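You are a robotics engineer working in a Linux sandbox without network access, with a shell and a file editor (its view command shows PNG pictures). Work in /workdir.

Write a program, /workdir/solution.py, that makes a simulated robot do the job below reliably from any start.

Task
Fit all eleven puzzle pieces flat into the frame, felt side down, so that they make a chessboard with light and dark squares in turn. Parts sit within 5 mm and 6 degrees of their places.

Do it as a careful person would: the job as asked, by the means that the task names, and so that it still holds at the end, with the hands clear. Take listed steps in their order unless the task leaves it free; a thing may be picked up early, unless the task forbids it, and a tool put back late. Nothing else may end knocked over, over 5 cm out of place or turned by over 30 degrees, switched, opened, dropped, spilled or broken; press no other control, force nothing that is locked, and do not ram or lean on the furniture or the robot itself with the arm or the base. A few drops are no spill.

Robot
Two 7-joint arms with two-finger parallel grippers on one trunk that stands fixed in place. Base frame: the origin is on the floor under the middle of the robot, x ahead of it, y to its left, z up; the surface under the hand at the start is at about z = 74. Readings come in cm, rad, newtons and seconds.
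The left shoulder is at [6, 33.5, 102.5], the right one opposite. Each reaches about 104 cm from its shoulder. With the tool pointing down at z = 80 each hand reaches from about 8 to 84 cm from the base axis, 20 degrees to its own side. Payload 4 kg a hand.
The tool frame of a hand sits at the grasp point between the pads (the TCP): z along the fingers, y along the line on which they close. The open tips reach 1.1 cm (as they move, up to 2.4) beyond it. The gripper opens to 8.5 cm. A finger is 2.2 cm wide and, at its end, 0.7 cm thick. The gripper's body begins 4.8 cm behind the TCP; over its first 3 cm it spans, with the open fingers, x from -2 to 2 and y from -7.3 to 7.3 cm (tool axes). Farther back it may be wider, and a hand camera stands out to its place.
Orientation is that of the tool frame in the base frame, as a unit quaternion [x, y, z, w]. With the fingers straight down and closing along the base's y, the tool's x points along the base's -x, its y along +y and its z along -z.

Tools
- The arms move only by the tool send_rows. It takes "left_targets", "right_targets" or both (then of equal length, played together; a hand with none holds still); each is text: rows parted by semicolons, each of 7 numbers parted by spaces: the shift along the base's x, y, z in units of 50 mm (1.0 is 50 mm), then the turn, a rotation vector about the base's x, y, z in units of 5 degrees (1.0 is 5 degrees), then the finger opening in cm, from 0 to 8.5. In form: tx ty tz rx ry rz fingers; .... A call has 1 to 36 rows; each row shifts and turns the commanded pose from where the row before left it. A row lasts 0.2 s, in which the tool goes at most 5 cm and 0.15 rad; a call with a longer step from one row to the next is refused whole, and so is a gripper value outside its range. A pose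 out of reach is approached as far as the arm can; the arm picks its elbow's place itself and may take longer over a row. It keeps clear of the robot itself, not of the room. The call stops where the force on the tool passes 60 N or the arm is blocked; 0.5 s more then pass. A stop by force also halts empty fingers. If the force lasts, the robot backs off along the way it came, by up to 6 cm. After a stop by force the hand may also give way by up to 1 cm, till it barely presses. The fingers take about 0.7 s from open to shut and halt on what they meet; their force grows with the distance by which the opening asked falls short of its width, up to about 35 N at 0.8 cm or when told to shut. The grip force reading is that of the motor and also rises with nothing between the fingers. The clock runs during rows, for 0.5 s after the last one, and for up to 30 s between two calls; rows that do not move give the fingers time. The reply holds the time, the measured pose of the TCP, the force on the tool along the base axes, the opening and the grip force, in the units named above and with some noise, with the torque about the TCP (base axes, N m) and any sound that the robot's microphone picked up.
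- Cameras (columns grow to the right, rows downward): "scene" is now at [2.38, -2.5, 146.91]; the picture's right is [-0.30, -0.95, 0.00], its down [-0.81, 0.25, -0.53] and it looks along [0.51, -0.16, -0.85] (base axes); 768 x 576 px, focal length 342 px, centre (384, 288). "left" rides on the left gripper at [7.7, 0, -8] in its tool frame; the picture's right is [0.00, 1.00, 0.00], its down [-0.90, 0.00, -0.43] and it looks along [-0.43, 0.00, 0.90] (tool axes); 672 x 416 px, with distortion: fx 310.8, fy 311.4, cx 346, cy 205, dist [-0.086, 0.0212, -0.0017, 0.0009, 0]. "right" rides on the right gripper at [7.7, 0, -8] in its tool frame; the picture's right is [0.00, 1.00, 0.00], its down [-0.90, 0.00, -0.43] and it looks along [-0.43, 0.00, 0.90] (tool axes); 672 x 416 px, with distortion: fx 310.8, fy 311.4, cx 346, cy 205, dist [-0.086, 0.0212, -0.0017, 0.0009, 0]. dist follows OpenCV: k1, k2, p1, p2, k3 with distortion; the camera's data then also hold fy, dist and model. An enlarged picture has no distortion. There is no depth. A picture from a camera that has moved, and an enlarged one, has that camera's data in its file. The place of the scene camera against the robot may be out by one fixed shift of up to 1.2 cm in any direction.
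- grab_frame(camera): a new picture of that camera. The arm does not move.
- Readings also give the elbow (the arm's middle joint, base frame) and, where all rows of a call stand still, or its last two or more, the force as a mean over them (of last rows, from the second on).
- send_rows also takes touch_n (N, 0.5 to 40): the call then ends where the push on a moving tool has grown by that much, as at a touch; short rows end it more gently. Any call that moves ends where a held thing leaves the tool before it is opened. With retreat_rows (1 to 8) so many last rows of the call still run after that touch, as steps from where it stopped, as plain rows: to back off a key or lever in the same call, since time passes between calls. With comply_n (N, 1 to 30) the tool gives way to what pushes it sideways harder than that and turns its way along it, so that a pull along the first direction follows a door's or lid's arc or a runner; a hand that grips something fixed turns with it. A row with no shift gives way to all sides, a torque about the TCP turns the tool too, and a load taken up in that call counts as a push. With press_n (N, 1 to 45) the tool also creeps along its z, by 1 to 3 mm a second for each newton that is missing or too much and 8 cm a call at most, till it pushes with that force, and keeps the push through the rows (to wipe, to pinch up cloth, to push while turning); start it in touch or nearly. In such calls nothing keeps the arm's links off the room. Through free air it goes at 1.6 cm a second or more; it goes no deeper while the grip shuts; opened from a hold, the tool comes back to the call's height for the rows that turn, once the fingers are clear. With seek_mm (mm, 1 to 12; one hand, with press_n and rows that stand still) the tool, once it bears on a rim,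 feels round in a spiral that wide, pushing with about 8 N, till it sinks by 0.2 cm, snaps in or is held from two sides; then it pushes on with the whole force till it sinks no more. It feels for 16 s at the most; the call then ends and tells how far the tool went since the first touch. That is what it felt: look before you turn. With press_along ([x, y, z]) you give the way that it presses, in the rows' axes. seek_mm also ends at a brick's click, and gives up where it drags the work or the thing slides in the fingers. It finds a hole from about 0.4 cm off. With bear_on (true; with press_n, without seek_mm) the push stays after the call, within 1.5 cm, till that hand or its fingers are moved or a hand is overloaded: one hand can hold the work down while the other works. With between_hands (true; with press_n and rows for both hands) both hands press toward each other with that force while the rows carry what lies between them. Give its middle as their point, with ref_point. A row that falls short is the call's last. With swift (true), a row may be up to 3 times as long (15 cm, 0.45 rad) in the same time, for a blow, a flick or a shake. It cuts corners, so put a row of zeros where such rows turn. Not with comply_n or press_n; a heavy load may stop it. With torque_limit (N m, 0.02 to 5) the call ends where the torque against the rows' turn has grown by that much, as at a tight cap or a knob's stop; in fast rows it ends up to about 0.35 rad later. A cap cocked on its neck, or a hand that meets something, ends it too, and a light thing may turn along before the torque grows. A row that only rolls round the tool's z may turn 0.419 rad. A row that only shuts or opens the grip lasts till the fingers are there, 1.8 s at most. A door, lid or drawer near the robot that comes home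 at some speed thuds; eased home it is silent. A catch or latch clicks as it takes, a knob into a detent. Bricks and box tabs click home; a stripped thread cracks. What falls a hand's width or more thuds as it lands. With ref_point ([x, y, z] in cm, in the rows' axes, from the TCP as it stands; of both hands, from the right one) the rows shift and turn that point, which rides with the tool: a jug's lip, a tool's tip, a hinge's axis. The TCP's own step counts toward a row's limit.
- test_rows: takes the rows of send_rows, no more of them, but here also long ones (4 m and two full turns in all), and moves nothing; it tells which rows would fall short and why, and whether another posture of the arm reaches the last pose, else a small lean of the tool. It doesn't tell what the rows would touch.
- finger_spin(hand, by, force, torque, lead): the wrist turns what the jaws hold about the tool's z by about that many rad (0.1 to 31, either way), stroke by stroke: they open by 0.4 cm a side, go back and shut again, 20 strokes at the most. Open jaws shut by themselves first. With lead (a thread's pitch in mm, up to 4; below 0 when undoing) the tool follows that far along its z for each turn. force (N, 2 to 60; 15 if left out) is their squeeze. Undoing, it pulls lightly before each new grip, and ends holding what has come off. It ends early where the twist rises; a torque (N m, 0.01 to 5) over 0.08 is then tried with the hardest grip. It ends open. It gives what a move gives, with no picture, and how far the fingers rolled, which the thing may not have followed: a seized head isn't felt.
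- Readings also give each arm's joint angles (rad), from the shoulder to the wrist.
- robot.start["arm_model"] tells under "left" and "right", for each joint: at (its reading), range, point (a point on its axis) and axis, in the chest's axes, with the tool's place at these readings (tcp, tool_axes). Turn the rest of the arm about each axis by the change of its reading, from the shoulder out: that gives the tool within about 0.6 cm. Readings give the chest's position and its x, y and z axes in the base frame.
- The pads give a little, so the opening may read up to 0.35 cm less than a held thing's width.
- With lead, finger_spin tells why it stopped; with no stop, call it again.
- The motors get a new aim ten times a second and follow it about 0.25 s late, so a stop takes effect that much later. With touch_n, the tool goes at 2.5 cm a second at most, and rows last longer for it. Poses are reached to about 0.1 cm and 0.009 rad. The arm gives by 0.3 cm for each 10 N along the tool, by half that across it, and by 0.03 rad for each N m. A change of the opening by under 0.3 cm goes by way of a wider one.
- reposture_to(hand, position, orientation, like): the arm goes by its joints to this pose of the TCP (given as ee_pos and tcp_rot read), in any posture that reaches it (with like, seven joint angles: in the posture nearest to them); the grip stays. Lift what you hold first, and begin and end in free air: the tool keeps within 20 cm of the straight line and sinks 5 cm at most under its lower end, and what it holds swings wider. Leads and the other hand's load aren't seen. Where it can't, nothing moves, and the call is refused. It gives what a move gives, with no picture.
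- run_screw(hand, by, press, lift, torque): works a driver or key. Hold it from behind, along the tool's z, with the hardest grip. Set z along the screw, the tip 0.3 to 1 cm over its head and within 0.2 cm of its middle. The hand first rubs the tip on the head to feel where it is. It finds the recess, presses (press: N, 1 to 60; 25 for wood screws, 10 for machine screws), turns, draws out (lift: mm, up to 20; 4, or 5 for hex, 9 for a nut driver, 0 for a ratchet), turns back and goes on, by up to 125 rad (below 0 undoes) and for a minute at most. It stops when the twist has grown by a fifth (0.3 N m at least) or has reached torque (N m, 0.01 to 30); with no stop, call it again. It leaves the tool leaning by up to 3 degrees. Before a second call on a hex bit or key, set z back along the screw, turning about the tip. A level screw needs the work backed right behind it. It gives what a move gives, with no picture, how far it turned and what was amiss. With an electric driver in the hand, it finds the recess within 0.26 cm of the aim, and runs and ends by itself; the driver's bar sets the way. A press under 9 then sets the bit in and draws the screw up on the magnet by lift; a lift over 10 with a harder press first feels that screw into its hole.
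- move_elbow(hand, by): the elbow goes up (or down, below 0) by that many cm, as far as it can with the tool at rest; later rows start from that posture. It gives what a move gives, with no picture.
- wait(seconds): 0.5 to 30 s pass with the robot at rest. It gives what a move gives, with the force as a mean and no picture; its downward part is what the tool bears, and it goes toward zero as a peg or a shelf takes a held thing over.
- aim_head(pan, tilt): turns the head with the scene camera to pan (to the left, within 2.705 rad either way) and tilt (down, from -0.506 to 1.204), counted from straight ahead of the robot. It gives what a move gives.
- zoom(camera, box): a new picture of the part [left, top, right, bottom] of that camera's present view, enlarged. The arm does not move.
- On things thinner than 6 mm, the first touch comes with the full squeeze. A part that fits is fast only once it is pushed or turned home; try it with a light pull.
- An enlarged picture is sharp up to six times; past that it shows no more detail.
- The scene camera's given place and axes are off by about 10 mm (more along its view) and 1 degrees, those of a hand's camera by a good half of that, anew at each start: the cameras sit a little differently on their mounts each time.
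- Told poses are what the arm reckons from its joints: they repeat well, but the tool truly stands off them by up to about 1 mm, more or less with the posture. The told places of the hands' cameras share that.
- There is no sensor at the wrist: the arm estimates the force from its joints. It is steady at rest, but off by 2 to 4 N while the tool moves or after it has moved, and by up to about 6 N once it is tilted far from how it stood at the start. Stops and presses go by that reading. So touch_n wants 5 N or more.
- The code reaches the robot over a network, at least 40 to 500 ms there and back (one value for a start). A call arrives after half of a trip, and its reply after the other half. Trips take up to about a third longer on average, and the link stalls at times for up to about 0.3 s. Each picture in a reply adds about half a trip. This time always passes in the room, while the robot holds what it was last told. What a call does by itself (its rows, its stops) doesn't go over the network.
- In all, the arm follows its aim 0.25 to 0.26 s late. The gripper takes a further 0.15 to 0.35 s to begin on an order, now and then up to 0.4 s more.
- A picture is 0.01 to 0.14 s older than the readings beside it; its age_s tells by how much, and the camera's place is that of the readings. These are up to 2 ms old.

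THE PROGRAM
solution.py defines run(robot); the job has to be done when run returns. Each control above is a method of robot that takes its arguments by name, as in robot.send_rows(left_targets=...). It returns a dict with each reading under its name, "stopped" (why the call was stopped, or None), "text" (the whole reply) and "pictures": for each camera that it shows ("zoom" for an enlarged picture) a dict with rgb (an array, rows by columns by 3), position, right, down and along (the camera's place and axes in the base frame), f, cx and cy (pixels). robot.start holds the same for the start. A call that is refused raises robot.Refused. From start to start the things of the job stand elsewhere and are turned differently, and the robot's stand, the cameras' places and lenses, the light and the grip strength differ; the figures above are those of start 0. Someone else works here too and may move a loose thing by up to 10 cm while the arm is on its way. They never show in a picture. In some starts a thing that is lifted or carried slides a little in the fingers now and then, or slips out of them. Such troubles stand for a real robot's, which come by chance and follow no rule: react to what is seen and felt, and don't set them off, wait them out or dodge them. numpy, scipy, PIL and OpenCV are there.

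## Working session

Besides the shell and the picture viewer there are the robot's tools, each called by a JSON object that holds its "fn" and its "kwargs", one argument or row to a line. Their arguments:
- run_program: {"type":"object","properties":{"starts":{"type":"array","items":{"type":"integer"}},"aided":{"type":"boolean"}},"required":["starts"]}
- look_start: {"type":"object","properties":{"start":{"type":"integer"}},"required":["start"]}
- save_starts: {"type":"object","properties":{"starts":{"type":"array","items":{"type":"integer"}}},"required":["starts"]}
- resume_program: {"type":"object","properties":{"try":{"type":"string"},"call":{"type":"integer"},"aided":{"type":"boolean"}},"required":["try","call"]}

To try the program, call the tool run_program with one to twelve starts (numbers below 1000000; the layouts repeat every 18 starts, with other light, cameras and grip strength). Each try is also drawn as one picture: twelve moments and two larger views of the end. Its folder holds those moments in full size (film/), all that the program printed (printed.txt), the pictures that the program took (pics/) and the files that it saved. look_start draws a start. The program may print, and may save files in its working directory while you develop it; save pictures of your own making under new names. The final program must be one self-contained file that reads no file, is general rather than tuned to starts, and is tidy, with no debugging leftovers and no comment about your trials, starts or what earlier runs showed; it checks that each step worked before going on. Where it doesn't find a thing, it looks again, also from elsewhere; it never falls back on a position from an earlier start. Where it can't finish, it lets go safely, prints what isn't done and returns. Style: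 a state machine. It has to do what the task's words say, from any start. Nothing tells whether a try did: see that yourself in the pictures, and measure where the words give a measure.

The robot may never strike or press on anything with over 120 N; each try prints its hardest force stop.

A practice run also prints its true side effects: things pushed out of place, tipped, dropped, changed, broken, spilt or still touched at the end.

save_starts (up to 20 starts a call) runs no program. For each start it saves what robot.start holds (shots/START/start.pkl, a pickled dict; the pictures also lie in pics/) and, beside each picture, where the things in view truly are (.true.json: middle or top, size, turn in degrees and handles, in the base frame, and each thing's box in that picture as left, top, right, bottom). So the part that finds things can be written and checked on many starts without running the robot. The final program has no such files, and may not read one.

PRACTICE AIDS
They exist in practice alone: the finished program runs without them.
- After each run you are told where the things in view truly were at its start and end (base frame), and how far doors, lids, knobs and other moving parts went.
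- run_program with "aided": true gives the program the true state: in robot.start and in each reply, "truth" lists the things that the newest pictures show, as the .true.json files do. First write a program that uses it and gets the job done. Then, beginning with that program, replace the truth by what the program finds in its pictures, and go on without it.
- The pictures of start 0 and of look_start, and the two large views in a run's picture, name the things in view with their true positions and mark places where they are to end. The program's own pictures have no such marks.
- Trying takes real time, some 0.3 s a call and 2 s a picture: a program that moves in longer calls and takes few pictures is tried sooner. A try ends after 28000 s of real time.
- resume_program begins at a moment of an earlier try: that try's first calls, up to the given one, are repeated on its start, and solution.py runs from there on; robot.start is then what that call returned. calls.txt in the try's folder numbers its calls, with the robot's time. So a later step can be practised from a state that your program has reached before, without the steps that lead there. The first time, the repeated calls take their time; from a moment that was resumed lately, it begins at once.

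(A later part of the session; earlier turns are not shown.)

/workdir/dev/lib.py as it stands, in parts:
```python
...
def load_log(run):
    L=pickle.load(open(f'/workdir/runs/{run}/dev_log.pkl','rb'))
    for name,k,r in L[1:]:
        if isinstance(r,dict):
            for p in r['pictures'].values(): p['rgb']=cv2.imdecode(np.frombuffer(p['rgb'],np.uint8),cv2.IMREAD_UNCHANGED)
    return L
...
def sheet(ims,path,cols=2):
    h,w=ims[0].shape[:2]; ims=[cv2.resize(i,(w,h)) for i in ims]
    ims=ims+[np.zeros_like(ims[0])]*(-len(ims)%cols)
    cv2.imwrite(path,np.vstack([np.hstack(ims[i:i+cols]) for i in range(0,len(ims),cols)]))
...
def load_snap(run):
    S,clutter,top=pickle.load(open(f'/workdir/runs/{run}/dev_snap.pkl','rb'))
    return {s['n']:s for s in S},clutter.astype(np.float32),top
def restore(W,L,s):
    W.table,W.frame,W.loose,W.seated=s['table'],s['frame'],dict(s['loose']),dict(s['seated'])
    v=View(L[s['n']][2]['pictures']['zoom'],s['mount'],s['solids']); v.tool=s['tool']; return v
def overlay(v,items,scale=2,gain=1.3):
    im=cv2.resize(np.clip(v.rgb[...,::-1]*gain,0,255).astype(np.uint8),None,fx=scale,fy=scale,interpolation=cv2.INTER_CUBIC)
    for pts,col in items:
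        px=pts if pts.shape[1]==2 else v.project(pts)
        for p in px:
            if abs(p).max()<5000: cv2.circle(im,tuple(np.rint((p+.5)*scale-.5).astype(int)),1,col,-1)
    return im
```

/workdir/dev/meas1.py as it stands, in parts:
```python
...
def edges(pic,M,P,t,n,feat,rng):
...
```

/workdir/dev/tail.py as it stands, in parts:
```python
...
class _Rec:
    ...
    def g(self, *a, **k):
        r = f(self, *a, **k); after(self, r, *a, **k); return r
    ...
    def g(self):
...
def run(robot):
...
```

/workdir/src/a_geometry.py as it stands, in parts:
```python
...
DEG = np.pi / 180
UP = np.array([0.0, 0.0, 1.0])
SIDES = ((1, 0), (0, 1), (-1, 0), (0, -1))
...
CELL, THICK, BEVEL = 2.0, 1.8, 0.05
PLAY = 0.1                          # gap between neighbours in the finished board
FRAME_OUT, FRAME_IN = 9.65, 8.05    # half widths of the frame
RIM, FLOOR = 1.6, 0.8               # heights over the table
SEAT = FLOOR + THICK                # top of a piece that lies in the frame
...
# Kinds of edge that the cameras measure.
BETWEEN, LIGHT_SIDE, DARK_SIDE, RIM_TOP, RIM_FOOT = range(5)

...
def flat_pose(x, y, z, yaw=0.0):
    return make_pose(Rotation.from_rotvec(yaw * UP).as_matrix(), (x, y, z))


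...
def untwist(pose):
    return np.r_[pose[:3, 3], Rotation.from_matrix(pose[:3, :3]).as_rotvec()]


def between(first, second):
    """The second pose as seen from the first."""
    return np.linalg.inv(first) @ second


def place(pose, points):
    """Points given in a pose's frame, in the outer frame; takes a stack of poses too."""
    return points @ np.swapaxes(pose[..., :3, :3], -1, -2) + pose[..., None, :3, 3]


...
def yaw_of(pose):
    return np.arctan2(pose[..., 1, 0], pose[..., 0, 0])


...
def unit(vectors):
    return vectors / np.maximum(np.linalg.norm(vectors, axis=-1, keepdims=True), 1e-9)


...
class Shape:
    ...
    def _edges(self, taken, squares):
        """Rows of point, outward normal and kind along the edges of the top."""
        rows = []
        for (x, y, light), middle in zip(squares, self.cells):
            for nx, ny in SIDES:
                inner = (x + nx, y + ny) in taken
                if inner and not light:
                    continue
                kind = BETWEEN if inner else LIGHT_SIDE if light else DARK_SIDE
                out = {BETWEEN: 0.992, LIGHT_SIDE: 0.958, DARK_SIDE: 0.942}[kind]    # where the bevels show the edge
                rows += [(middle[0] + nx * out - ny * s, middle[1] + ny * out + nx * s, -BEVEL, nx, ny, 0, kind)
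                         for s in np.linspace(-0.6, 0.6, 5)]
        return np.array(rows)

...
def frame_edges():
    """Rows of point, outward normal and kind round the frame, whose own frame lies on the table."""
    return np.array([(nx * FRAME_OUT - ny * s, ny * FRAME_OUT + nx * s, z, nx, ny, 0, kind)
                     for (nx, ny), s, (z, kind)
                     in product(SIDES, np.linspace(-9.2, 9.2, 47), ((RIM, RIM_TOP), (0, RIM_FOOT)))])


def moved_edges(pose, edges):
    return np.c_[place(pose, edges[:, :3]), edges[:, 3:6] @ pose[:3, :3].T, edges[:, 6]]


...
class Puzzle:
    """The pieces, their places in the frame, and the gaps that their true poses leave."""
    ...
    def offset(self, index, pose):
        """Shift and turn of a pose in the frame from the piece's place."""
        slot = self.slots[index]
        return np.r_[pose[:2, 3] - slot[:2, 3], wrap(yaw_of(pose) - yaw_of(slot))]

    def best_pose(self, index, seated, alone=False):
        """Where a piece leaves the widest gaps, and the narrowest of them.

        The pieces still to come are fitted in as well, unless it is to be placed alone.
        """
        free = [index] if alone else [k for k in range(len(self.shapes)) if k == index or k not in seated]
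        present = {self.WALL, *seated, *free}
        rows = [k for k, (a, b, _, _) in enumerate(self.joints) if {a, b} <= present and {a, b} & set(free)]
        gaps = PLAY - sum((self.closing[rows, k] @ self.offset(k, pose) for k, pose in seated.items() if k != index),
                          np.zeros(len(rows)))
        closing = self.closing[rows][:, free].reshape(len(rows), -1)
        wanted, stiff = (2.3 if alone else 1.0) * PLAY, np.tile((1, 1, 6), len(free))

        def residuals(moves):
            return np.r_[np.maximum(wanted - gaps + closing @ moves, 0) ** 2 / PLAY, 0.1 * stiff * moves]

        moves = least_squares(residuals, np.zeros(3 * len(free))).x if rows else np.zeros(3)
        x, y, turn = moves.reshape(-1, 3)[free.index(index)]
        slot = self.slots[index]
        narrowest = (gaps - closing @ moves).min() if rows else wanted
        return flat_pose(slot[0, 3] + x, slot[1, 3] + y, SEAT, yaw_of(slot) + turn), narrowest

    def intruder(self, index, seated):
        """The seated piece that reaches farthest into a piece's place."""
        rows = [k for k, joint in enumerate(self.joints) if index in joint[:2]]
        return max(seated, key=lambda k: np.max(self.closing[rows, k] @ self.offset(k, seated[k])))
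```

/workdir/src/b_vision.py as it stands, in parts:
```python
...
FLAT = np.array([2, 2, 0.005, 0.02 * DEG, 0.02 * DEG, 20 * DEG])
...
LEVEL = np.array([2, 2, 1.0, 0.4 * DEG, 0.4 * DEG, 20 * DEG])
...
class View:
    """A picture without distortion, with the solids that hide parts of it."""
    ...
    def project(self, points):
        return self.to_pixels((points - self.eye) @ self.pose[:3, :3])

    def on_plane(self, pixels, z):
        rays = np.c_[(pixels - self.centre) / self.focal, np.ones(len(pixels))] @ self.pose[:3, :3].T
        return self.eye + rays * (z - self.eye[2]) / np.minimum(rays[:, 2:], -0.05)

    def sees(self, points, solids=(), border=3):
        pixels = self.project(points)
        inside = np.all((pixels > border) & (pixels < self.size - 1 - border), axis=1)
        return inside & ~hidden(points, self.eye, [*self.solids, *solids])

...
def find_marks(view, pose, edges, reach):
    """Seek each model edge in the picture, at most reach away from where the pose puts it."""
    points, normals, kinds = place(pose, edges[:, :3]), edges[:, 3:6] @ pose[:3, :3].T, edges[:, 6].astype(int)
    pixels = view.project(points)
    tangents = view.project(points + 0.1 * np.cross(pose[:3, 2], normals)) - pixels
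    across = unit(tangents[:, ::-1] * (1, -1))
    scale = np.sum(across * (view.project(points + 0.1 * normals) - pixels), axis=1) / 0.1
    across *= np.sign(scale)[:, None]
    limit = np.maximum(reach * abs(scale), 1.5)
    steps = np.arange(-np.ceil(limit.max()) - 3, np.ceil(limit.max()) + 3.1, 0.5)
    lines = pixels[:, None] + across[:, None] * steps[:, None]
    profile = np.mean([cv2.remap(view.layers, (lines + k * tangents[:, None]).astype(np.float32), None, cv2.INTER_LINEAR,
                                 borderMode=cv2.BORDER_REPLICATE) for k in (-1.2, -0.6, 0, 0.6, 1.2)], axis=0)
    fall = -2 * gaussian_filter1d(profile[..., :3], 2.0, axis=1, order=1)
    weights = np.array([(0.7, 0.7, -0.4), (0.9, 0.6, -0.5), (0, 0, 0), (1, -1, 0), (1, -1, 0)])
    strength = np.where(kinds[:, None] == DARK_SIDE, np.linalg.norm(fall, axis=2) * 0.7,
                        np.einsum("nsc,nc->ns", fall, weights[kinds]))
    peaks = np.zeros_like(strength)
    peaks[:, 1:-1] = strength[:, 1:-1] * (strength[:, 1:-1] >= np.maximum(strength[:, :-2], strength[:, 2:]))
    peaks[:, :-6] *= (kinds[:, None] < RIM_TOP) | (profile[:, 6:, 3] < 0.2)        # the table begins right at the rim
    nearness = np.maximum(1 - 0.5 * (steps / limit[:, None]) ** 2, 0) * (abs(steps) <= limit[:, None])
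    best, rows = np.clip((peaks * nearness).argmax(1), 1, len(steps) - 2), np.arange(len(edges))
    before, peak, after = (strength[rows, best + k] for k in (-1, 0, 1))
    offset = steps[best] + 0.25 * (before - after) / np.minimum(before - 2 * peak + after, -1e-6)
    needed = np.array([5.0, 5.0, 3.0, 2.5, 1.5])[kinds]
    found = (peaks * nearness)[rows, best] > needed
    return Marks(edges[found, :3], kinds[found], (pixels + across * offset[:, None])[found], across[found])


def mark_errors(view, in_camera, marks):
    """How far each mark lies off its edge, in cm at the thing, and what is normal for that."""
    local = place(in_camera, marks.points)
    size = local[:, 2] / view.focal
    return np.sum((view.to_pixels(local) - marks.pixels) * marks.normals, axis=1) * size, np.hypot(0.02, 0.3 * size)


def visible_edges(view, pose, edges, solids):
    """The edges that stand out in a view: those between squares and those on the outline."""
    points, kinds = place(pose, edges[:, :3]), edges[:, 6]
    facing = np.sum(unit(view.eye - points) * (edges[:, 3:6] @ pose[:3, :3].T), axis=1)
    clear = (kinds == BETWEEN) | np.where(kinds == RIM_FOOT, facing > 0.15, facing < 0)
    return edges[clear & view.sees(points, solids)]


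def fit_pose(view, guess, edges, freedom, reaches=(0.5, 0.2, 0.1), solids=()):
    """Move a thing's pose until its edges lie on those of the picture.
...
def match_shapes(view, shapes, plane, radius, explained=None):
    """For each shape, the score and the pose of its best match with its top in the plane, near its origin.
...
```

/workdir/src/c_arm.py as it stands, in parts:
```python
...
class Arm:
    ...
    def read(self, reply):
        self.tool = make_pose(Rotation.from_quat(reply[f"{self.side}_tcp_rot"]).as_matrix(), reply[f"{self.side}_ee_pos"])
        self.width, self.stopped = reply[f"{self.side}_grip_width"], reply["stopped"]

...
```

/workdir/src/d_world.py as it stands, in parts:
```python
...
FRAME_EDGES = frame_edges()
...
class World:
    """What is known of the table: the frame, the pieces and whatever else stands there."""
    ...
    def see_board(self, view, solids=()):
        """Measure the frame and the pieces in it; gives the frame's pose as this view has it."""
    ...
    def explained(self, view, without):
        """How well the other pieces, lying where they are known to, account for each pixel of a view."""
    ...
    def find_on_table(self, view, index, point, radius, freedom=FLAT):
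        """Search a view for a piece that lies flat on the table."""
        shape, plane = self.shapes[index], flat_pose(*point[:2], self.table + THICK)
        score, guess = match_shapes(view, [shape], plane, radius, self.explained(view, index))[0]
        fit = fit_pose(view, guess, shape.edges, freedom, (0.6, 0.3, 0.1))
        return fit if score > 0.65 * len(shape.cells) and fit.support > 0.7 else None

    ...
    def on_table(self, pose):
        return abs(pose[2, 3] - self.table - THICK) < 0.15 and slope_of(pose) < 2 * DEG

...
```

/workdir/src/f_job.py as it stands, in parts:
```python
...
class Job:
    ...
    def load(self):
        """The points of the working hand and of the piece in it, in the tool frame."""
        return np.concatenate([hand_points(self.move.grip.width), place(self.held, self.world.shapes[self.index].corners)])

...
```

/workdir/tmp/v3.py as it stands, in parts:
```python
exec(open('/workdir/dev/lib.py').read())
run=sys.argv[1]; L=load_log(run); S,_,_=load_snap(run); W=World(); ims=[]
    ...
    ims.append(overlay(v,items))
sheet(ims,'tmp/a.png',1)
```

```bash
cd /workdir && cat > dev/t_pack.py <<'EOF'
exec(open('/workdir/dev/lib.py').read())
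P=Puzzle(); rng=np.random.default_rng(0)
orders=[[0,10,3,2,4,7,5,1,9,8,6],[0,10,7,4,3,2,5,1,9,8,6],[10,7,4,9,8,3,6,0,1,2,5],[0,1,2,10,5,4,7,9,3,8,6],[0,1,3,2,10,7,9,8,5,4,6],[0,8,10,7,4,3,2,5,6,1,9]]
J=P.joints
def solve(index,seated,alone,w_done,w_future,stiffk=0.1):
    free=[index] if alone else [k for k in range(11) if k==index or k not in seated]
    present={-1,*seated,*free}
    rows=[k for k,(a,b,_,_) in enumerate(J) if {a,b}<=present and {a,b}&set(free)]
    if not rows: return np.zeros(3),0.23
    gaps=PLAY-sum((P.closing[rows,k]@o for k,o in seated.items()),np.zeros(len(rows)))
    C=P.closing[rows][:,free].reshape(len(rows),-1)
    done=np.array([set(J[k][:2])<= {-1,index,*seated} for k in rows])
    wanted=np.full(len(rows),0.23) if alone else np.where(done,w_done,w_future)
    st=np.tile((1,1,6),len(free))
    def res(m):
        short=np.maximum(wanted-gaps+C@m,0)
        return np.r_[np.where(done&(not alone)&(w_done<0.05),10*short,short**2/PLAY),stiffk*st*m]
    m=least_squares(res,np.zeros(3*len(free))).x
    return m.reshape(-1,3)[free.index(index)],(gaps-C@m).min()
def relax(true,index):
    ks=list(true); present={-1,*ks}
    rows=[k for k,(a,b,_,_) in enumerate(J) if {a,b}<=present]
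    C=P.closing[rows][:,ks].reshape(len(rows),-1); x0=np.concatenate([true[k] for k in ks])
    w=np.concatenate([np.array([1,1,2.5])*(4 if k==index else 1) for k in ks])
    x=least_squares(lambda x:np.r_[w*(x-x0),60*np.maximum(C@x-PLAY,0)],x0).x
    return {k:x[3*i:3*i+3] for i,k in enumerate(ks)}
def sim(order,wd,wf,sig,stiffk):
    true={}; out=[]
    for i in order:
        out.append(solve(i,true,True,0,0)[1])
        meas={k:o+rng.normal(0,1,3)*[.03,.03,.3*DEG] for k,o in true.items()}
        true[i]=solve(i,meas,False,wd,wf,stiffk)[0]+rng.normal(0,1,3)*[sig,sig,0.5*DEG]
        true=relax(true,i)
        true[i]=true[i]+rng.normal(0,1,3)*[.015,.015,.15*DEG]
    return out
for wd,wf,sk in [(0.1,0.1,0.1),(0.0,0.1,0.1),(0.0,0.15,0.1),(0.0,0.23,0.1),(0.0,0.23,0.3),(-0.05,0.23,0.3),(0.02,0.2,0.2)]:
    R=np.array([sim(o,wd,wf,0.05,sk) for o in orders for _ in range(4)])
    print(wd,wf,sk,'mean',R.mean(0).round(2),'min-of-run mean %.3f worst %.3f'%(R.min(1).mean(),R.min()),'share<0.03 %.3f'%(R<0.03).mean(),'last p10 %.3f'%np.percentile(R[:,-1],10))
EOF
time python dev/t_pack.py
```

```text
0.1 0.1 0.1 mean [0.22 0.14 0.16 0.13 0.14 0.05 0.13 0.07 0.06 0.04 0.04] min-of-run mean 0.012 worst -0.021 share<0.03 0.189 last p10 -0.005
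0.0 0.1 0.1 mean [0.22 0.15 0.16 0.14 0.14 0.06 0.14 0.09 0.07 0.05 0.06] min-of-run mean 0.019 worst -0.025 share<0.03 0.095 last p10 0.031
0.0 0.15 0.1 mean [0.22 0.14 0.17 0.14 0.15 0.07 0.15 0.1  0.09 0.06 0.08] min-of-run mean 0.036 worst 0.001 share<0.03 0.053 last p10 0.056
0.0 0.23 0.1 mean [0.22 0.14 0.17 0.15 0.15 0.07 0.16 0.1  0.12 0.08 0.06] min-of-run mean 0.032 worst -0.013 share<0.03 0.049 last p10 0.022
0.0 0.23 0.3 mean [0.22 0.14 0.17 0.14 0.15 0.06 0.15 0.11 0.11 0.09 0.07] min-of-run mean 0.028 worst -0.019 share<0.03 0.057 last p10 0.046
-0.05 0.23 0.3 mean [0.22 0.15 0.16 0.14 0.15 0.07 0.16 0.11 0.12 0.08 0.08] min-of-run mean 0.039 worst 0.001 share<0.03 0.038 last p10 0.020
0.02 0.2 0.2 mean [0.22 0.14 0.16 0.14 0.13 0.06 0.16 0.1  0.1  0.07 0.06] min-of-run mean 0.030 worst 0.002 share<0.03 0.049 last p10 0.042
real	0m25.000s
user	0m25.014s
sys	0m0.081s
```

```bash
cd /workdir && cat > dev/t_rim.py <<'EOF'
exec(open('/workdir/dev/lib.py').read())
import os
def collect(run):
    path=f'/workdir/tmp/rim_{run}.pkl'
    if os.path.exists(path): return pickle.load(open(path,'rb'))
    L=load_log(run); S,_,_=load_snap(run); out=[]
    ns=[int(l.split()[1]) for l in open(f'/workdir/runs/{run}/dev_log.txt') if l.startswith('   both')]
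    ns+=[int(l.split()[2].split('-')[0]) for l in open(f'/workdir/runs/{run}/dev_log.txt') if l.startswith('VERIFY->')]
    for n in sorted(ns):
        if n in S: out.append((S[n],L[n][2]['pictures']['zoom']))
    pickle.dump(out,open(path,'wb')); return out
def test(run,verbose=False):
    W=World(); C=collect(run); rows={'left':[],'right':[]}; W.seated={}; W.frame=C[0][0]['frame']; offs=[]
    for s,pic in C:
        v=View(pic,s['mount'],s['solids']); W.table=s['table']; W.loose=dict(s['loose'])
        W.seated={i:W.seated.get(i,W.puzzle.slots[i]) for i in s['seated']}
        piece=s['tool']@s['held'] if s['held'] is not None else s['last_seen']
        b=W.see_board(v,[(piece,W.shapes[s['index']].boxes)])
        if b is None: print(run,s['n'],'NONE'); continue
        rows[s['side']].append(np.r_[s['n'],untwist(between(C[0][0]['frame'],b))*[1,1,1,57.3,57.3,57.3]])
        offs+=[W.puzzle.offset(i,p)*[1,1,57.3] for i,p in W.seated.items()]
    txt=run[4:]
    for side,r in rows.items():
        if not r: continue
        r=np.array(r); d=r[:,1:]-np.median(r[:,1:],axis=0)
        txt+=' | %s n%d sd %s'%(side[0],len(r),np.sqrt((d**2).mean(0)).round(2))
        if verbose:
            for n,x in zip(r[:,0],d):
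                if abs(x[:3]).max()>0.14: print('   ',side,int(n),x.round(2))
    print(txt,'| offs',np.sqrt((np.array(offs)**2).mean(0)).round(3))
if __name__=='__main__':
    from multiprocessing import Pool
    runs=[a for a in sys.argv[1:] if a!='-v'] or ['009_start%d'%k for k in (19,21,22,23,25,26)]
    with Pool(4) as p: p.starmap(test,[(r,'-v' in sys.argv) for r in runs])
EOF
nproc; time python dev/t_rim.py
```

```text
2
start19 | l n29 sd [0.03 0.02 0.02 0.1  0.16 0.04] | r n24 sd [0.04 0.04 0.03 0.34 0.22 0.05] | offs [0.071 0.04  0.633]
009_start21 457 NONE
start21 | l n34 sd [0.09 0.04 0.05 0.41 0.15 0.16] | r n25 sd [0.05 0.07 0.04 0.2  0.32 0.15] | offs [0.08  0.101 0.624]
start23 | l n22 sd [0.02 0.02 0.02 0.15 0.15 0.07] | r n18 sd [0.03 0.02 0.02 0.11 0.07 0.06] | offs [0.046 0.039 0.342]
start26 | l n7 sd [0.04 0.06 0.01 0.13 0.32 0.04] | r n34 sd [0.03 0.03 0.05 0.19 0.22 0.08] | offs [0.039 0.034 0.358]
start22 | l n16 sd [0.03 0.03 0.02 0.14 0.19 0.04] | r n20 sd [0.03 0.02 0.04 0.25 0.13 0.06] | offs [0.027 0.047 0.346]
start25 | l n20 sd [0.03 0.03 0.05 0.34 0.38 0.06] | r n18 sd [0.04 0.02 0.02 0.04 0.08 0.02] | offs [0.042 0.041 0.382]
real	0m18.752s
user	0m29.465s
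sys	0m0.999s
```

```bash
cd /workdir && cat > tmp/r1.py <<'EOF'
exec(open('/workdir/dev/t_rim.py').read().split("if __name__")[0])
tiles=[]
for k in (19,21,22,23,25,26):
    C=collect('009_start%d'%k); got=[]
    for s,pic in C:
        v=View(pic,s['mount'],s['solids']); fr=s['frame']
        top=FRAME_EDGES[FRAME_EDGES[:,6]==RIM_TOP]; pts=place(fr,top[:,:3])
        facing=np.sum(unit(v.eye-pts)*(top[:,3:6]@fr[:3,:3].T),1); ok=v.sees(pts,border=30)&(facing>0)
        if ok.sum()>8:
            j=np.flatnonzero(ok)[ok.sum()//2]; got.append((facing[j],s['n'],v,pts[j]))
    got.sort(key=lambda g:g[0]); print(k,len(got),'of',len(C),np.round([g[0] for g in got],2))
    sel=[got[int(i)] for i in np.linspace(0,len(got)-1,6)] if got else []
    for f,n,v,p in sel:
        x,y=v.project(p[None])[0]; im=cv2.getRectSubPix(np.clip(v.rgb[...,::-1]*1.3,0,255).astype(np.uint8),(70,60),(float(x),float(y))); im=cv2.resize(im,None,fx=3,fy=3,interpolation=cv2.INTER_CUBIC)
        cv2.circle(im,(105,90),2,(0,255,255),-1); cv2.putText(im,'%d %d %.2f'%(k,n,f),(3,14),0,0.5,(255,255,255),1); tiles.append(im)
sheet(tiles,'tmp/a.png',6)
EOF
python tmp/r1.py
```

```text
19 13 of 53 [0.05 0.05 0.19 0.2  0.21 0.22 0.26 0.29 0.32 0.32 0.33 0.35 0.42]
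21 38 of 60 [0.02 0.05 0.08 0.08 0.08 0.09 0.09 0.11 0.11 0.14 0.17 0.18 0.18 0.19 0.19 0.21 0.22 0.22 0.23 0.23 0.23 0.24 0.24 0.24 0.24 0.25 0.25 0.25 0.25 0.25 0.25 0.25 0.26 0.26 0.26 0.27 0.28 0.32]
22 10 of 36 [0.04 0.04 0.05 0.05 0.05 0.06 0.06 0.11 0.12 0.17]
23 4 of 40 [0.03 0.03 0.04 0.04]
25 12 of 38 [0.03 0.04 0.05 0.06 0.09 0.1  0.13 0.17 0.17 0.18 0.21 0.22]
26 0 of 41 []
```

View /workdir/tmp/a.png

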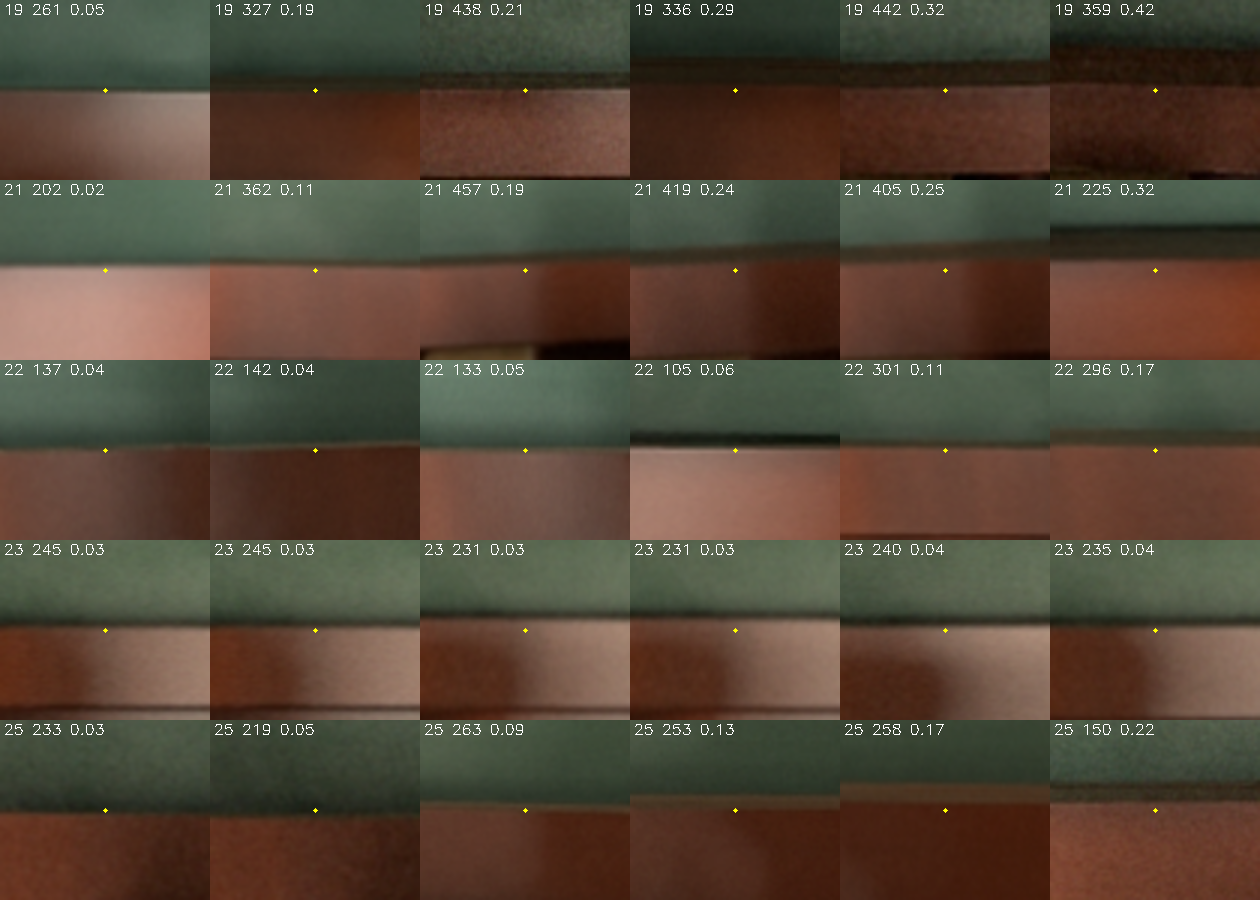

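```bash
cd /workdir && cp -r src tmp/src_009 && python - <<'EOF'
import re
p='src/b_vision.py'; s=open(p).read()
old=s[s.index("    steps = np.arange(-np.ceil(limit.max()) - 3"):s.index("    nearness = np.maximum(1 - 0.5")]
new='''    on_rim = kinds[:, None] == RIM_SIDE
    wall = on_rim * np.maximum(np.sum(across * (view.project(points - RIM * UP) - pixels), axis=1, keepdims=True), 0)
    steps = np.arange(-np.ceil(limit.max()) - 3, np.ceil(limit.max() + wall.max()) + 3.1, 0.5)
    lines = pixels[:, None] + across[:, None] * steps[:, None]
    profile = np.mean([cv2.remap(view.layers, (lines + k * tangents[:, None]).astype(np.float32), None, cv2.INTER_LINEAR,
                                 borderMode=cv2.BORDER_REPLICATE) for k in (-1.2, -0.6, 0, 0.6, 1.2)], axis=0)
    fall = -2 * gaussian_filter1d(profile[..., :3], 2.0, axis=1, order=1)
    weights = np.array([(0.7, 0.7, -0.4), (0.9, 0.6, -0.5), (0, 0, 0), (1, -1, 0)])
    strength = np.where(kinds[:, None] == DARK_SIDE, np.linalg.norm(fall, axis=2) * 0.7,
                        np.einsum("nsc,nc->ns", fall, weights[kinds]))
    # Where the rim's outer wall shows, both its top and its foot must be there, and then the table.
    foot, beyond = (np.minimum(np.arange(len(steps)) + np.rint(2 * wall).astype(int) + more, len(steps) - 1) for more in (0, 6))
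    strength = np.sqrt(np.maximum(strength, 0) * np.maximum(np.take_along_axis(strength, foot, 1), 0))
    peaks = np.zeros_like(strength)
    peaks[:, 1:-1] = strength[:, 1:-1] * (strength[:, 1:-1] >= np.maximum(strength[:, :-2], strength[:, 2:]))
    peaks *= ~on_rim | (np.take_along_axis(profile[..., 3], beyond, 1) < 0.2)
'''
s=s.replace(old,new)
s=s.replace("np.array([5.0, 5.0, 3.0, 2.5, 1.5])[kinds]","np.array([5.0, 5.0, 3.0, 2.0])[kinds]")
s=s.replace("clear = (kinds == BETWEEN) | np.where(kinds == RIM_FOOT, facing > 0.15, facing < 0)","clear = (kinds == BETWEEN) | (kinds == RIM_SIDE) | (facing < 0)")
open(p,'w').write(s)
p='src/a_geometry.py'; s=open(p).read()
s=s.replace("BETWEEN, LIGHT_SIDE, DARK_SIDE, RIM_TOP, RIM_FOOT = range(5)","BETWEEN, LIGHT_SIDE, DARK_SIDE, RIM_SIDE = range(4)")
old=s[s.index("    return np.array([(nx * FRAME_OUT - ny * s"):s.index("def moved_edges")]
s=s.replace(old,'''    return np.array([(nx * FRAME_OUT - ny * s, ny * FRAME_OUT + nx * s, RIM, nx, ny, 0, RIM_SIDE)
                     for (nx, ny), s in product(SIDES, np.linspace(-9.2, 9.2, 47))])


''')
open(p,'w').write(s)
EOF
grep -n "RIM_TOP\|RIM_FOOT" src/*.py; python dev/t_rim.py -v; cat dev/t_survey.py | head -40
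```

```text
start19 | l n29 sd [0.03 0.02 0.02 0.1  0.16 0.04] | r n24 sd [0.03 0.04 0.03 0.38 0.2  0.04] | offs [0.066 0.04  0.645]
start21 | l n35 sd [0.06 0.04 0.05 0.36 0.16 0.14] | r n25 sd [0.04 0.04 0.02 0.17 0.17 0.15] | offs [0.081 0.11  0.62 ]
start23 | l n22 sd [0.02 0.02 0.02 0.15 0.15 0.07] | r n18 sd [0.03 0.02 0.02 0.11 0.1  0.07] | offs [0.048 0.038 0.342]
start26 | l n7 sd [0.04 0.06 0.01 0.13 0.32 0.04] | r n34 sd [0.03 0.03 0.05 0.19 0.22 0.08] | offs [0.039 0.034 0.358]
start22 | l n16 sd [0.03 0.03 0.02 0.15 0.2  0.05] | r n20 sd [0.03 0.02 0.04 0.28 0.15 0.06] | offs [0.026 0.051 0.351]
start25 | l n20 sd [0.03 0.03 0.05 0.34 0.39 0.07] | r n18 sd [0.02 0.02 0.02 0.04 0.06 0.03] | offs [0.043 0.046 0.392]
exec(open('dev/lib.py').read())
t=time.time();Z=Puzzle();print(time.time()-t,[len(s.grips) for s in Z.shapes])
FE=frame_edges()
for st in (0,1,2,5,6,7,8,9,12,13,15,16):
    L=pickle.load(open(f'runs/005_start{st}/log.pkl','rb'))
    truth=[t for t in L[0]['truth'] if t['name']=='puzzle piece']; fr=[t for t in L[0]['truth'] if t['name']=='puzzle frame'][0]
    V=[View(l['pic']) for l in L]
    t=time.time()
    s,F=match_frame(V[0],(58,-8),74,45); f=fit_pose(V[0],F,FE,FLAT,(1,0.5,0.3))
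    spots=light_spots(V[0],75.8)
    res=[]
    for sp in spots:
        v=([v for v in V[1:] if v.sees(sp+np.array([[5,5,0],[-5,5,0],[5,-5,0],[-5,-5,0.]])).all()]+[V[0]])[0]
        res.append((v,match_shapes(v,Z.shapes,flat_pose(*sp),3)))
    S=np.array([[m[0] for m in r] for v,r in res])
    r,c=linear_sum_assignment(-S)
    out=[]
    for i,j in sorted(zip(r,c),key=lambda a:a[1]):
        v,m=res[i]; ft=fit_pose(v,m[j][1],Z.shapes[j].edges,FLAT)
        e=min((np.linalg.norm(ft.pose[:2,3]-t['centre'][:2]),wrap(yaw_of(ft.pose)-t['yaw']*DEG)/DEG) for t in truth)
        out.append('%.1f/%+.1f/%.2f/%.1f/%.0f%s'%(S[i,j],S[i,j]-np.delete(S[i],j).max(),ft.support,*e,'*' if v is V[0] else ''))
    print(st,'frame %.2f %.2f'%(s,f.support),f.pose[:2,3]-fr['centre'][:2],'%.1f'%(wrap(yaw_of(f.pose)-fr['yaw']*DEG,np.pi/2)/DEG),len(spots),'others',np.delete(S.max(1),r).round(1),'%.1fs'%(time.time()-t)); print('   ',' '.join(out))
```

```bash
cd /workdir && cat > tmp/r2.py <<'EOF'
exec(open('/workdir/dev/t_rim.py').read().split("if __name__")[0])
W=World()
def approach_views(run):
    path=f'/workdir/tmp/app_{run}.pkl'
    if os.path.exists(path): return pickle.load(open(path,'rb'))
    L=load_log(run); S,_,_=load_snap(run); out=[]
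    for l in open(f'/workdir/runs/{run}/dev_log.txt'):
        if l.startswith('APPROACH->GRASP'):
            a,b=map(int,l.split()[2].split('-')); n=[n for n in S if a<=n<=b][-1]; out.append((S[n],L[n][2]['pictures']['zoom']))
    pickle.dump(out,open(path,'wb')); return out
for k in (19,21,22,23,25,26):
    run='009_start%d'%k; res={'left':[],'right':[]}; bz={'left':[],'right':[]}
    for s,pic in approach_views(run):
        v=View(pic,s['mount'],s['solids']); W.table=s['table']; W.frame=s['frame']; W.loose=dict(s['loose']); W.seated={}; i=s['index']
        if not W.on_table(W.loose[i]): continue
        f=W.find_on_table(v,i,W.loose[i][:3,3],3.0); f=fit_pose(v,f.pose,W.shapes[i].edges,LEVEL,(0.2,0.1)); m=f.marks
        def r(x,b):
            e,nz=mark_errors(v,between(v.pose,f.pose@flat_pose(*x[:4])),m)
            return np.r_[(e+b*(x[4]*(m.kinds==0)+x[5]*(m.kinds==1)+x[6]*(m.kinds==2)))/nz,x[4:]/0.1]
        x0=least_squares(r,np.zeros(7),args=(0,)).x; x1=least_squares(r,np.zeros(7),args=(1,)).x
        res[s['side']].append([f.pose[2,3]+x0[2]-75.8,f.pose[2,3]+x1[2]-75.8,*x1[4:]])
    for s,pic in collect(run)[::3]:
        v=View(pic,s['mount'],s['solids']); W.table=s['table']; W.frame=s['frame']; W.loose=dict(s['loose']); W.seated=dict(s['seated'])
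        piece=s['tool']@s['held'] if s['held'] is not None else s['last_seen']
        b=W.see_board(v,[(piece,W.shapes[s['index']].boxes)])
        if b is not None: bz[s['side']].append(b[2,3]-74)
    for side in res:
        if res[side]: print(k,side[0],len(res[side]),'table %.2f'%(s['table']-74),'piece z, z with bloom, blooms',np.mean(res[side],0),'sd',np.std(res[side],0).round(3),'board z %.2f'%np.median(bz[side]))
EOF
python tmp/r2.py
```

```text
19 l 7 table 0.00 piece z, z with bloom, blooms [ 0.034  0.049 -0.006 -0.002 -0.004] sd [0.085 0.066 0.008 0.008 0.024] board z -0.01
19 r 6 table 0.00 piece z, z with bloom, blooms [ 0.038 -0.011 -0.005  0.009  0.016] sd [0.018 0.025 0.005 0.007 0.016] board z -0.03
21 l 5 table 0.02 piece z, z with bloom, blooms [-0.037 -0.098  0.017  0.026 -0.004] sd [0.036 0.061 0.004 0.007 0.012] board z -0.12
21 r 6 table 0.02 piece z, z with bloom, blooms [0.109 0.028 0.006 0.019 0.016] sd [0.03  0.046 0.003 0.009 0.009] board z 0.01
22 l 5 table -0.04 piece z, z with bloom, blooms [ 0.01  -0.008 -0.004  0.007 -0.004] sd [0.054 0.079 0.014 0.01  0.019] board z -0.06
22 r 6 table -0.04 piece z, z with bloom, blooms [-0.01  -0.053  0.     0.01   0.007] sd [0.03  0.037 0.004 0.006 0.007] board z -0.12
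23 l 6 table -0.03 piece z, z with bloom, blooms [ 0.064  0.046 -0.002  0.009  0.004] sd [0.047 0.076 0.003 0.015 0.02 ] board z -0.03
23 r 5 table -0.03 piece z, z with bloom, blooms [-0.036 -0.105  0.009  0.027 -0.002] sd [0.048 0.067 0.009 0.01  0.01 ] board z -0.07
25 l 6 table -0.03 piece z, z with bloom, blooms [0.045 0.016 0.    0.005 0.004] sd [0.041 0.058 0.005 0.014 0.008] board z -0.04
25 r 5 table -0.03 piece z, z with bloom, blooms [ 0.005 -0.051  0.002  0.011  0.008] sd [0.042 0.009 0.003 0.008 0.014] board z -0.06
26 l 3 table -0.04 piece z, z with bloom, blooms [-0.006 -0.067  0.004  0.013  0.002] sd [0.1   0.057 0.004 0.006 0.023] board z -0.08
26 r 9 table -0.04 piece z, z with bloom, blooms [-0.1   -0.063 -0.012  0.002 -0.017] sd [0.091 0.036 0.007 0.009 0.02 ] board z -0.07
```

```bash
cd /workdir && python - <<'EOF'
p='src/a_geometry.py'; s=open(p).read()
s=s.replace("{BETWEEN: 0.992, LIGHT_SIDE: 0.958, DARK_SIDE: 0.942}","{BETWEEN: 0.993, LIGHT_SIDE: 0.969, DARK_SIDE: 0.945}")
old=s[s.index("    def best_pose("):s.index("    def intruder(")]
new='''    def best_pose(self, index, seated, alone=False):
        """Where a piece leaves the widest gaps, and the narrowest of them.

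        Alone, it keeps clear of all that lies in the frame. Else it may touch that, to leave room for the pieces to come.
        """
        free = [index] if alone else [k for k in range(len(self.shapes)) if k == index or k not in seated]
        lying = {self.WALL, index, *seated}
        rows = [k for k, (a, b, _, _) in enumerate(self.joints) if {a, b} <= lying | set(free) and {a, b} & set(free)]
        gaps = PLAY - sum((self.closing[rows, k] @ self.offset(k, pose) for k, pose in seated.items() if k != index),
                          np.zeros(len(rows)))
        closing = self.closing[rows][:, free].reshape(len(rows), -1)
        may_touch = np.array([not alone and set(self.joints[k][:2]) <= lying for k in rows], bool)
        wanted, stiff = (2.3 if alone else 1.5) * PLAY, np.tile((1, 1, 6), len(free))

        def residuals(moves):
            left = gaps - closing @ moves
            return np.r_[np.where(may_touch, 4 * np.minimum(left, 0), np.maximum(wanted - left, 0) ** 2 / PLAY),
                         0.1 * stiff * moves]

        moves = least_squares(residuals, np.zeros(3 * len(free))).x if rows else np.zeros(3)
        x, y, turn = moves.reshape(-1, 3)[free.index(index)]
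        slot = self.slots[index]
        narrowest = (gaps - closing @ moves).min() if rows else wanted
        return flat_pose(slot[0, 3] + x, slot[1, 3] + y, SEAT, yaw_of(slot) + turn), narrowest

'''
s=s.replace(old,new); open(p,'w').write(s)
EOF
cat > tmp/r3.py <<'EOF'
exec(open('/workdir/dev/t_pack.py').read().split("for wd,wf,sk in")[0])
def pose_of(i,o): s=P.slots[i]; return flat_pose(s[0,3]+o[0],s[1,3]+o[1],SEAT,yaw_of(s)+o[2])
def solve(i,seated,alone,*a):
    p,g=P.best_pose(i,{k:pose_of(k,o) for k,o in seated.items()},alone); o=P.offset(i,p)
    if not alone: OFF.append(o*[1,1,57.3])
    return o,g
for sig in (0.03,0.05,0.08):
    OFF=[]
    R=np.array([sim(o,0,0,sig,0) for o in orders for _ in range(6)])
    print(sig,'mean',R.mean(0).round(2),'min-of-run mean %.3f worst %.3f'%(R.min(1).mean(),R.min()),'share<0.03 %.3f'%(R<0.03).mean(),'last p10 %.3f'%np.percentile(R[:,-1],10),'max off',np.abs(OFF).max(0),'rms',np.std(OFF,0))
EOF
python tmp/r3.py; python dev/t_survey.py 2>&1 | grep frame
```

```text
0.03 mean [0.22 0.14 0.17 0.14 0.15 0.07 0.16 0.11 0.09 0.08 0.07] min-of-run mean 0.044 worst 0.006 share<0.03 0.018 last p10 0.046 max off [0.1   0.127 0.959] rms [0.052 0.054 0.237]
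0.05 mean [0.22 0.14 0.17 0.15 0.15 0.07 0.15 0.1  0.1  0.07 0.06] min-of-run mean 0.037 worst -0.013 share<0.03 0.035 last p10 0.028 max off [0.111 0.128 1.242] rms [0.053 0.056 0.255]
0.08 mean [0.22 0.15 0.17 0.14 0.14 0.06 0.15 0.09 0.09 0.05 0.05] min-of-run mean 0.015 worst -0.021 share<0.03 0.126 last p10 0.000 max off [0.163 0.168 1.451] rms [0.059 0.058 0.289]
0 frame 0.70 0.99 [-1.297  0.167] -0.8 16 others [ 3.9 -3.   1.9  2.5 -1.1] 0.8s
1 frame 0.64 0.60 [1.085 0.708] -0.6 17 others [ 3.7 -3.   1.7  2.4 -0.3  4.1] 0.8s
2 frame 0.58 0.48 [ 1.043 -0.691] 0.7 16 others [ 3.3 -3.   1.2  2.5  4. ] 0.7s
5 frame 0.63 0.91 [-0.038  0.983] 0.6 15 others [ 2.9 -3.   1.4  2.4] 0.7s
6 frame 0.55 0.75 [0.041 1.135] -0.2 15 others [ 2.6 -3.   2.4  2.3] 0.7s
7 frame 0.66 0.91 [-0.464 -1.798] -0.1 15 others [ 2.8 -3.   1.4  2.3] 0.7s
8 frame 0.63 0.89 [-2.338 -0.205] 0.5 12 others [-2.6] 0.6s
9 frame 0.61 0.90 [-1.643  0.019] -0.6 15 others [ 3.2 -3.   2.2  2.2] 0.7s
12 frame 0.69 0.76 [ 0.283 -0.049] -0.6 15 others [ 3.6 -3.   2.   2.2] 0.7s
13 frame 0.74 0.80 [0.663 0.597] -1.5 17 others [ 2.9  3.7 -3.   1.9  2.4 -0.2] 0.8s
15 frame 0.61 0.53 [ 0.104 -0.55 ] 0.4 16 others [-3.   1.5  1.6  2.5  2.5] 0.8s
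16 frame 0.64 0.98 [0.898 1.438] 0.0 16 others [ 3.   3.7 -3.   1.6  2.3] 0.8s
```

```bash
cd /workdir && for r in 22 25 23; do echo == $r; sed -n '1,/SURVEY->PLAN/p' runs/009_start$r/dev_log.txt | cut -c1-150; done; grep -B3 -A4 "APPROACH->SEARCH" runs/009_start23/dev_log.txt | cut -c1-170
```

```text
== 22
START->SURVEY calls 1-2 t25 r38 
SURVEY->CALIBRATE calls 3-20 t30 r61 frame (48.79 -3.09 74.00 y8.4 s0.0) missing []
   mount 5 [ 0.06  0.3  -0.08  0.6   0.16 -0.19] (63.44 17.48 75.80 y22.5 s0.0) worst 0.6
   # 39 send_rows z78.18 F [-1.1, 1.4, 1.3] g 0.0 stopped in row 19 (left hand): the force on the tool changed by as much as was asked; the commanded 
   mount 5 [ 0.06  0.29 -0.06  0.6   0.16 -0.18] (63.44 17.48 75.78 y22.5 s0.0) worst 0.6
CALIBRATE->CALIBRATE calls 21-40 t56 r93 table 73.980 [ 0.06  0.29 -0.06  0.6   0.16 -0.18] [0. 0. 0. 0. 0. 0.]
CALIBRATE->CALIBRATE calls 41-57 t77 r121 table 73.980 [ 0.06  0.29 -0.06  0.6   0.16 -0.18] [0. 0. 0. 0. 0. 0.]
   mount 5 [-0.34 -0.37  0.32  0.21  0.25  0.22] (66.65 -20.93 75.78 y-101.9 s0.0) worst 1.0
   # 76 send_rows z78.14 F [0.5, -0.6, 3.7] g 0.0 stopped in row 20 (right hand): the force on the tool changed by as much as was asked; the commanded
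   mount 5 [-0.34 -0.39  0.36  0.2   0.26  0.22] (66.65 -20.93 75.74 y-101.9 s0.0) worst 1.0
CALIBRATE->FIND_FRAME calls 58-77 t103 r152 table 73.960 [ 0.06  0.29 -0.06  0.6   0.16 -0.18] [-0.34 -0.39  0.36  0.2   0.26  0.22]
FIND_FRAME->SURVEY calls 78-80 t106 r155 (49.49 -3.15 73.96 y7.6 s0.0) head [-0.54 -0.12  1.95  0.19  0.71  0.64]
SURVEY->PLAN calls 81-91 t112 r170 frame (49.49 -3.15 73.96 y7.6 s0.0) missing []
== 25
START->SURVEY calls 1-2 t24 r29 
SURVEY->CALIBRATE calls 3-8 t25 r38 frame (55.80 -0.34 74.00 y5.2 s0.0) missing []
   mount 5 [-0.12 -0.18  1.3  -0.36 -0.39 -0.62] (57.85 33.61 75.80 y96.3 s0.0) worst 0.9
   # 27 send_rows z78.17 F [-1.7, -0.5, 0.0] g 0.0 stopped in row 21 (left hand): the force on the tool changed by as much as was asked; the commanded
   mount 5 [-0.12 -0.19  1.33 -0.36 -0.39 -0.63] (57.85 33.61 75.77 y96.3 s0.0) worst 0.9
CALIBRATE->CALIBRATE calls 9-28 t55 r72 table 73.970 [-0.12 -0.19  1.33 -0.36 -0.39 -0.63] [0. 0. 0. 0. 0. 0.]
CALIBRATE->CALIBRATE calls 29-45 t75 r100 table 73.970 [-0.12 -0.19  1.33 -0.36 -0.39 -0.63] [0. 0. 0. 0. 0. 0.]
   mount 5 [-0.45 -0.13 -0.11  0.1  -0.34 -0.01] (64.37 -34.05 75.77 y32.4 s0.0) worst 0.7
   # 64 send_rows z78.18 F [-0.5, -0.3, 0.0] g 0.0 stopped in row 20 (right hand): the force on the tool changed by as much as was asked; the commande
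   mount 5 [-0.45 -0.13 -0.12  0.1  -0.34 -0.  ] (64.37 -34.05 75.78 y32.4 s0.0) worst 0.7
CALIBRATE->FIND_FRAME calls 46-65 t104 r133 table 73.975 [-0.12 -0.19  1.33 -0.36 -0.39 -0.63] [-0.45 -0.13 -0.12  0.1  -0.34 -0.  ]
FIND_FRAME->SURVEY calls 66-68 t107 r137 (54.70 0.69 73.97 y4.6 s0.0) head [ 0.23  0.34  0.62 -0.48 -0.85  0.57]
SURVEY->PLAN calls 69-77 t113 r153 frame (54.70 0.69 73.97 y-85.4 s0.0) missing []
== 23
START->SURVEY calls 1-2 t25 r29 
SURVEY->CALIBRATE calls 3-21 t32 r57 frame (72.60 1.58 74.00 y2.5 s0.0) missing [5, 6, 7]
   mount 5 [-0.41 -0.01  1.48 -0.13 -0.4  -0.27] (48.29 18.26 75.80 y97.4 s0.0) worst 0.5
   # 40 send_rows z78.19 F [-0.7, 0.6, 1.2] g 0.0 stopped in row 20 (left hand): the force on the tool changed by as much as was asked; the commanded 
   mount 5 [-0.41 -0.02  1.49 -0.13 -0.4  -0.28] (48.29 18.26 75.79 y97.4 s0.0) worst 0.6
CALIBRATE->CALIBRATE calls 22-41 t61 r89 table 73.990 [-0.41 -0.02  1.49 -0.13 -0.4  -0.28] [0. 0. 0. 0. 0. 0.]
   mount 5 [ 0.04 -0.21  0.32  0.37  0.12 -0.31] (56.94 -39.74 75.79 y61.1 s0.0) worst 0.6
   # 62 send_rows z78.16 F [-1.1, -0.8, 1.9] g 0.0 stopped in row 20 (right hand): the force on the tool changed by as much as was asked; the commande
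   mount 5 [ 0.04 -0.22  0.35  0.37  0.12 -0.32] (56.94 -39.75 75.76 y61.1 s0.0) worst 0.6
CALIBRATE->FIND_FRAME calls 42-63 t90 r126 table 73.975 [-0.41 -0.02  1.49 -0.13 -0.4  -0.28] [ 0.04 -0.22  0.35  0.37  0.12 -0.32]
FIND_FRAME->SURVEY calls 64-66 t93 r130 (69.61 -0.18 73.97 y3.1 s0.0) head [ 0.81  0.92  1.63 -0.1   0.46 -0.83]
SURVEY->PLAN calls 67-74 t99 r143 frame (69.61 -0.18 73.97 y3.1 s0.0) missing []
VERIFY->PLAN calls 209-209 t281 r416 0:-0.03,+0.04,+0.2 1:-0.03,-0.00,+0.3 2:-0.01,-0.00,+0.3 10:-0.10,+0.06,-0.5 5:-0.01,-0.01,+0.3 
   best alone [ 0.05  0.12 -1.07] gap 0.068
PLAN->APPROACH calls 210-209 t281 r417 piece 4 right w3.9 lean18 depth1.35 drop0.00 spot False at (55.47 -28.79 75.77 y-94.3 s0.0)
APPROACH->SEARCH calls 210-214 t289 r425  q [ 0.58  0.87  0.62  1.51 -0.19  0.95 -1.67] model [54.61  0.99 -2.11]
   file 4 [-19.50 -25.72 -96.7d z-0.80 s0.0] False
SEARCH->PLAN calls 215-217 t291 r428 (55.60 -28.82 75.78 y-93.4 s0.0) 
   best alone [ 0.05  0.12 -1.07] gap 0.068
PLAN->APPROACH calls 218-217 t291 r428 piece 4 right w3.9 lean18 depth1.35 drop0.00 spot False at (55.60 -28.82 75.78 y-93.4 s0.0)
```

```bash
cd /workdir && cat > tmp/r4.py <<'EOF'
exec(open('/workdir/dev/lib.py').read())
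W=World(); ims=[]
for run,a,b in (('009_start22',41,57),('009_start25',29,45),('009_start23',210,214)):
    L=load_log(run); S,_,_=load_snap(run)
    for n in [n for n in S if a<=n<=b]:
        s=S[n]; v=restore(W,L,s)
        aim=v.on_plane(v.centre[None],75.8)[0]
        i=s['index'] if a==210 else min(W.loose,key=lambda i:np.linalg.norm(W.loose[i][:3,3]-aim))
        sh=W.shapes[i]; plane=flat_pose(*W.loose[i][:2,3],W.table+THICK); ex=W.explained(v,i)
        sc,g=match_shapes(v,[sh],plane,5.0,ex)[0]; f=fit_pose(v,g,sh.edges,FLAT if a==210 else LEVEL,(0.6,0.3,0.1))
        print(run,n,i,'score %.2f of %d support %.2f'%(sc,len(sh.cells),f.support),untwist(between(W.loose[i],f.pose)))
        if sc<=0.65*len(sh.cells) or f.support<=0.7 or a==210: ims.append(overlay(v,[(place(f.pose,sh.edges[:,:3]),(0,0,255)),(f.marks.pixels,(0,255,0))],1,1.0))
    del L
sheet(ims,'tmp/a.png',2)
EOF
python tmp/r4.py
```

```text
009_start22 45 8 score 5.78 of 6 support 1.00 [ 1.289  0.695  0.462 -0.    -0.001 -0.014]
009_start22 48 8 score -3.23 of 6 support 0.00 [ 1.816  6.834 -0.02   0.     0.    -1.045]
009_start22 51 8 score -3.98 of 6 support 0.00 [-1.485  6.913 -0.02   0.     0.    -0.574]
009_start22 54 8 score -3.61 of 6 support 0.00 [ 7.071  0.015 -0.02  -0.    -0.    -2.354]
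009_start22 57 8 score -3.71 of 6 support 0.00 [ 4.168 -5.712 -0.02  -0.    -0.    -1.726]
009_start25 33 7 score 5.55 of 6 support 1.00 [-1.859  0.257 -0.12  -0.002 -0.002  0.002]
009_start25 36 7 score 0.68 of 6 support 0.70 [-6.074  3.208 -0.257  0.002 -0.    -3.127]
009_start25 39 7 score 1.20 of 6 support 0.82 [-5.318  2.957  0.036  0.003  0.002 -3.125]
009_start25 42 7 score 0.74 of 6 support 0.69 [-5.435  2.947 -0.133  0.001  0.002 -3.121]
009_start25 45 7 score 1.80 of 6 support 0.72 [-5.01   3.448 -0.223 -0.001 -0.004 -3.125]
009_start23 214 4 score 3.87 of 6 support 1.00 [-0.025  0.078  0.     0.    -0.     0.002]
```

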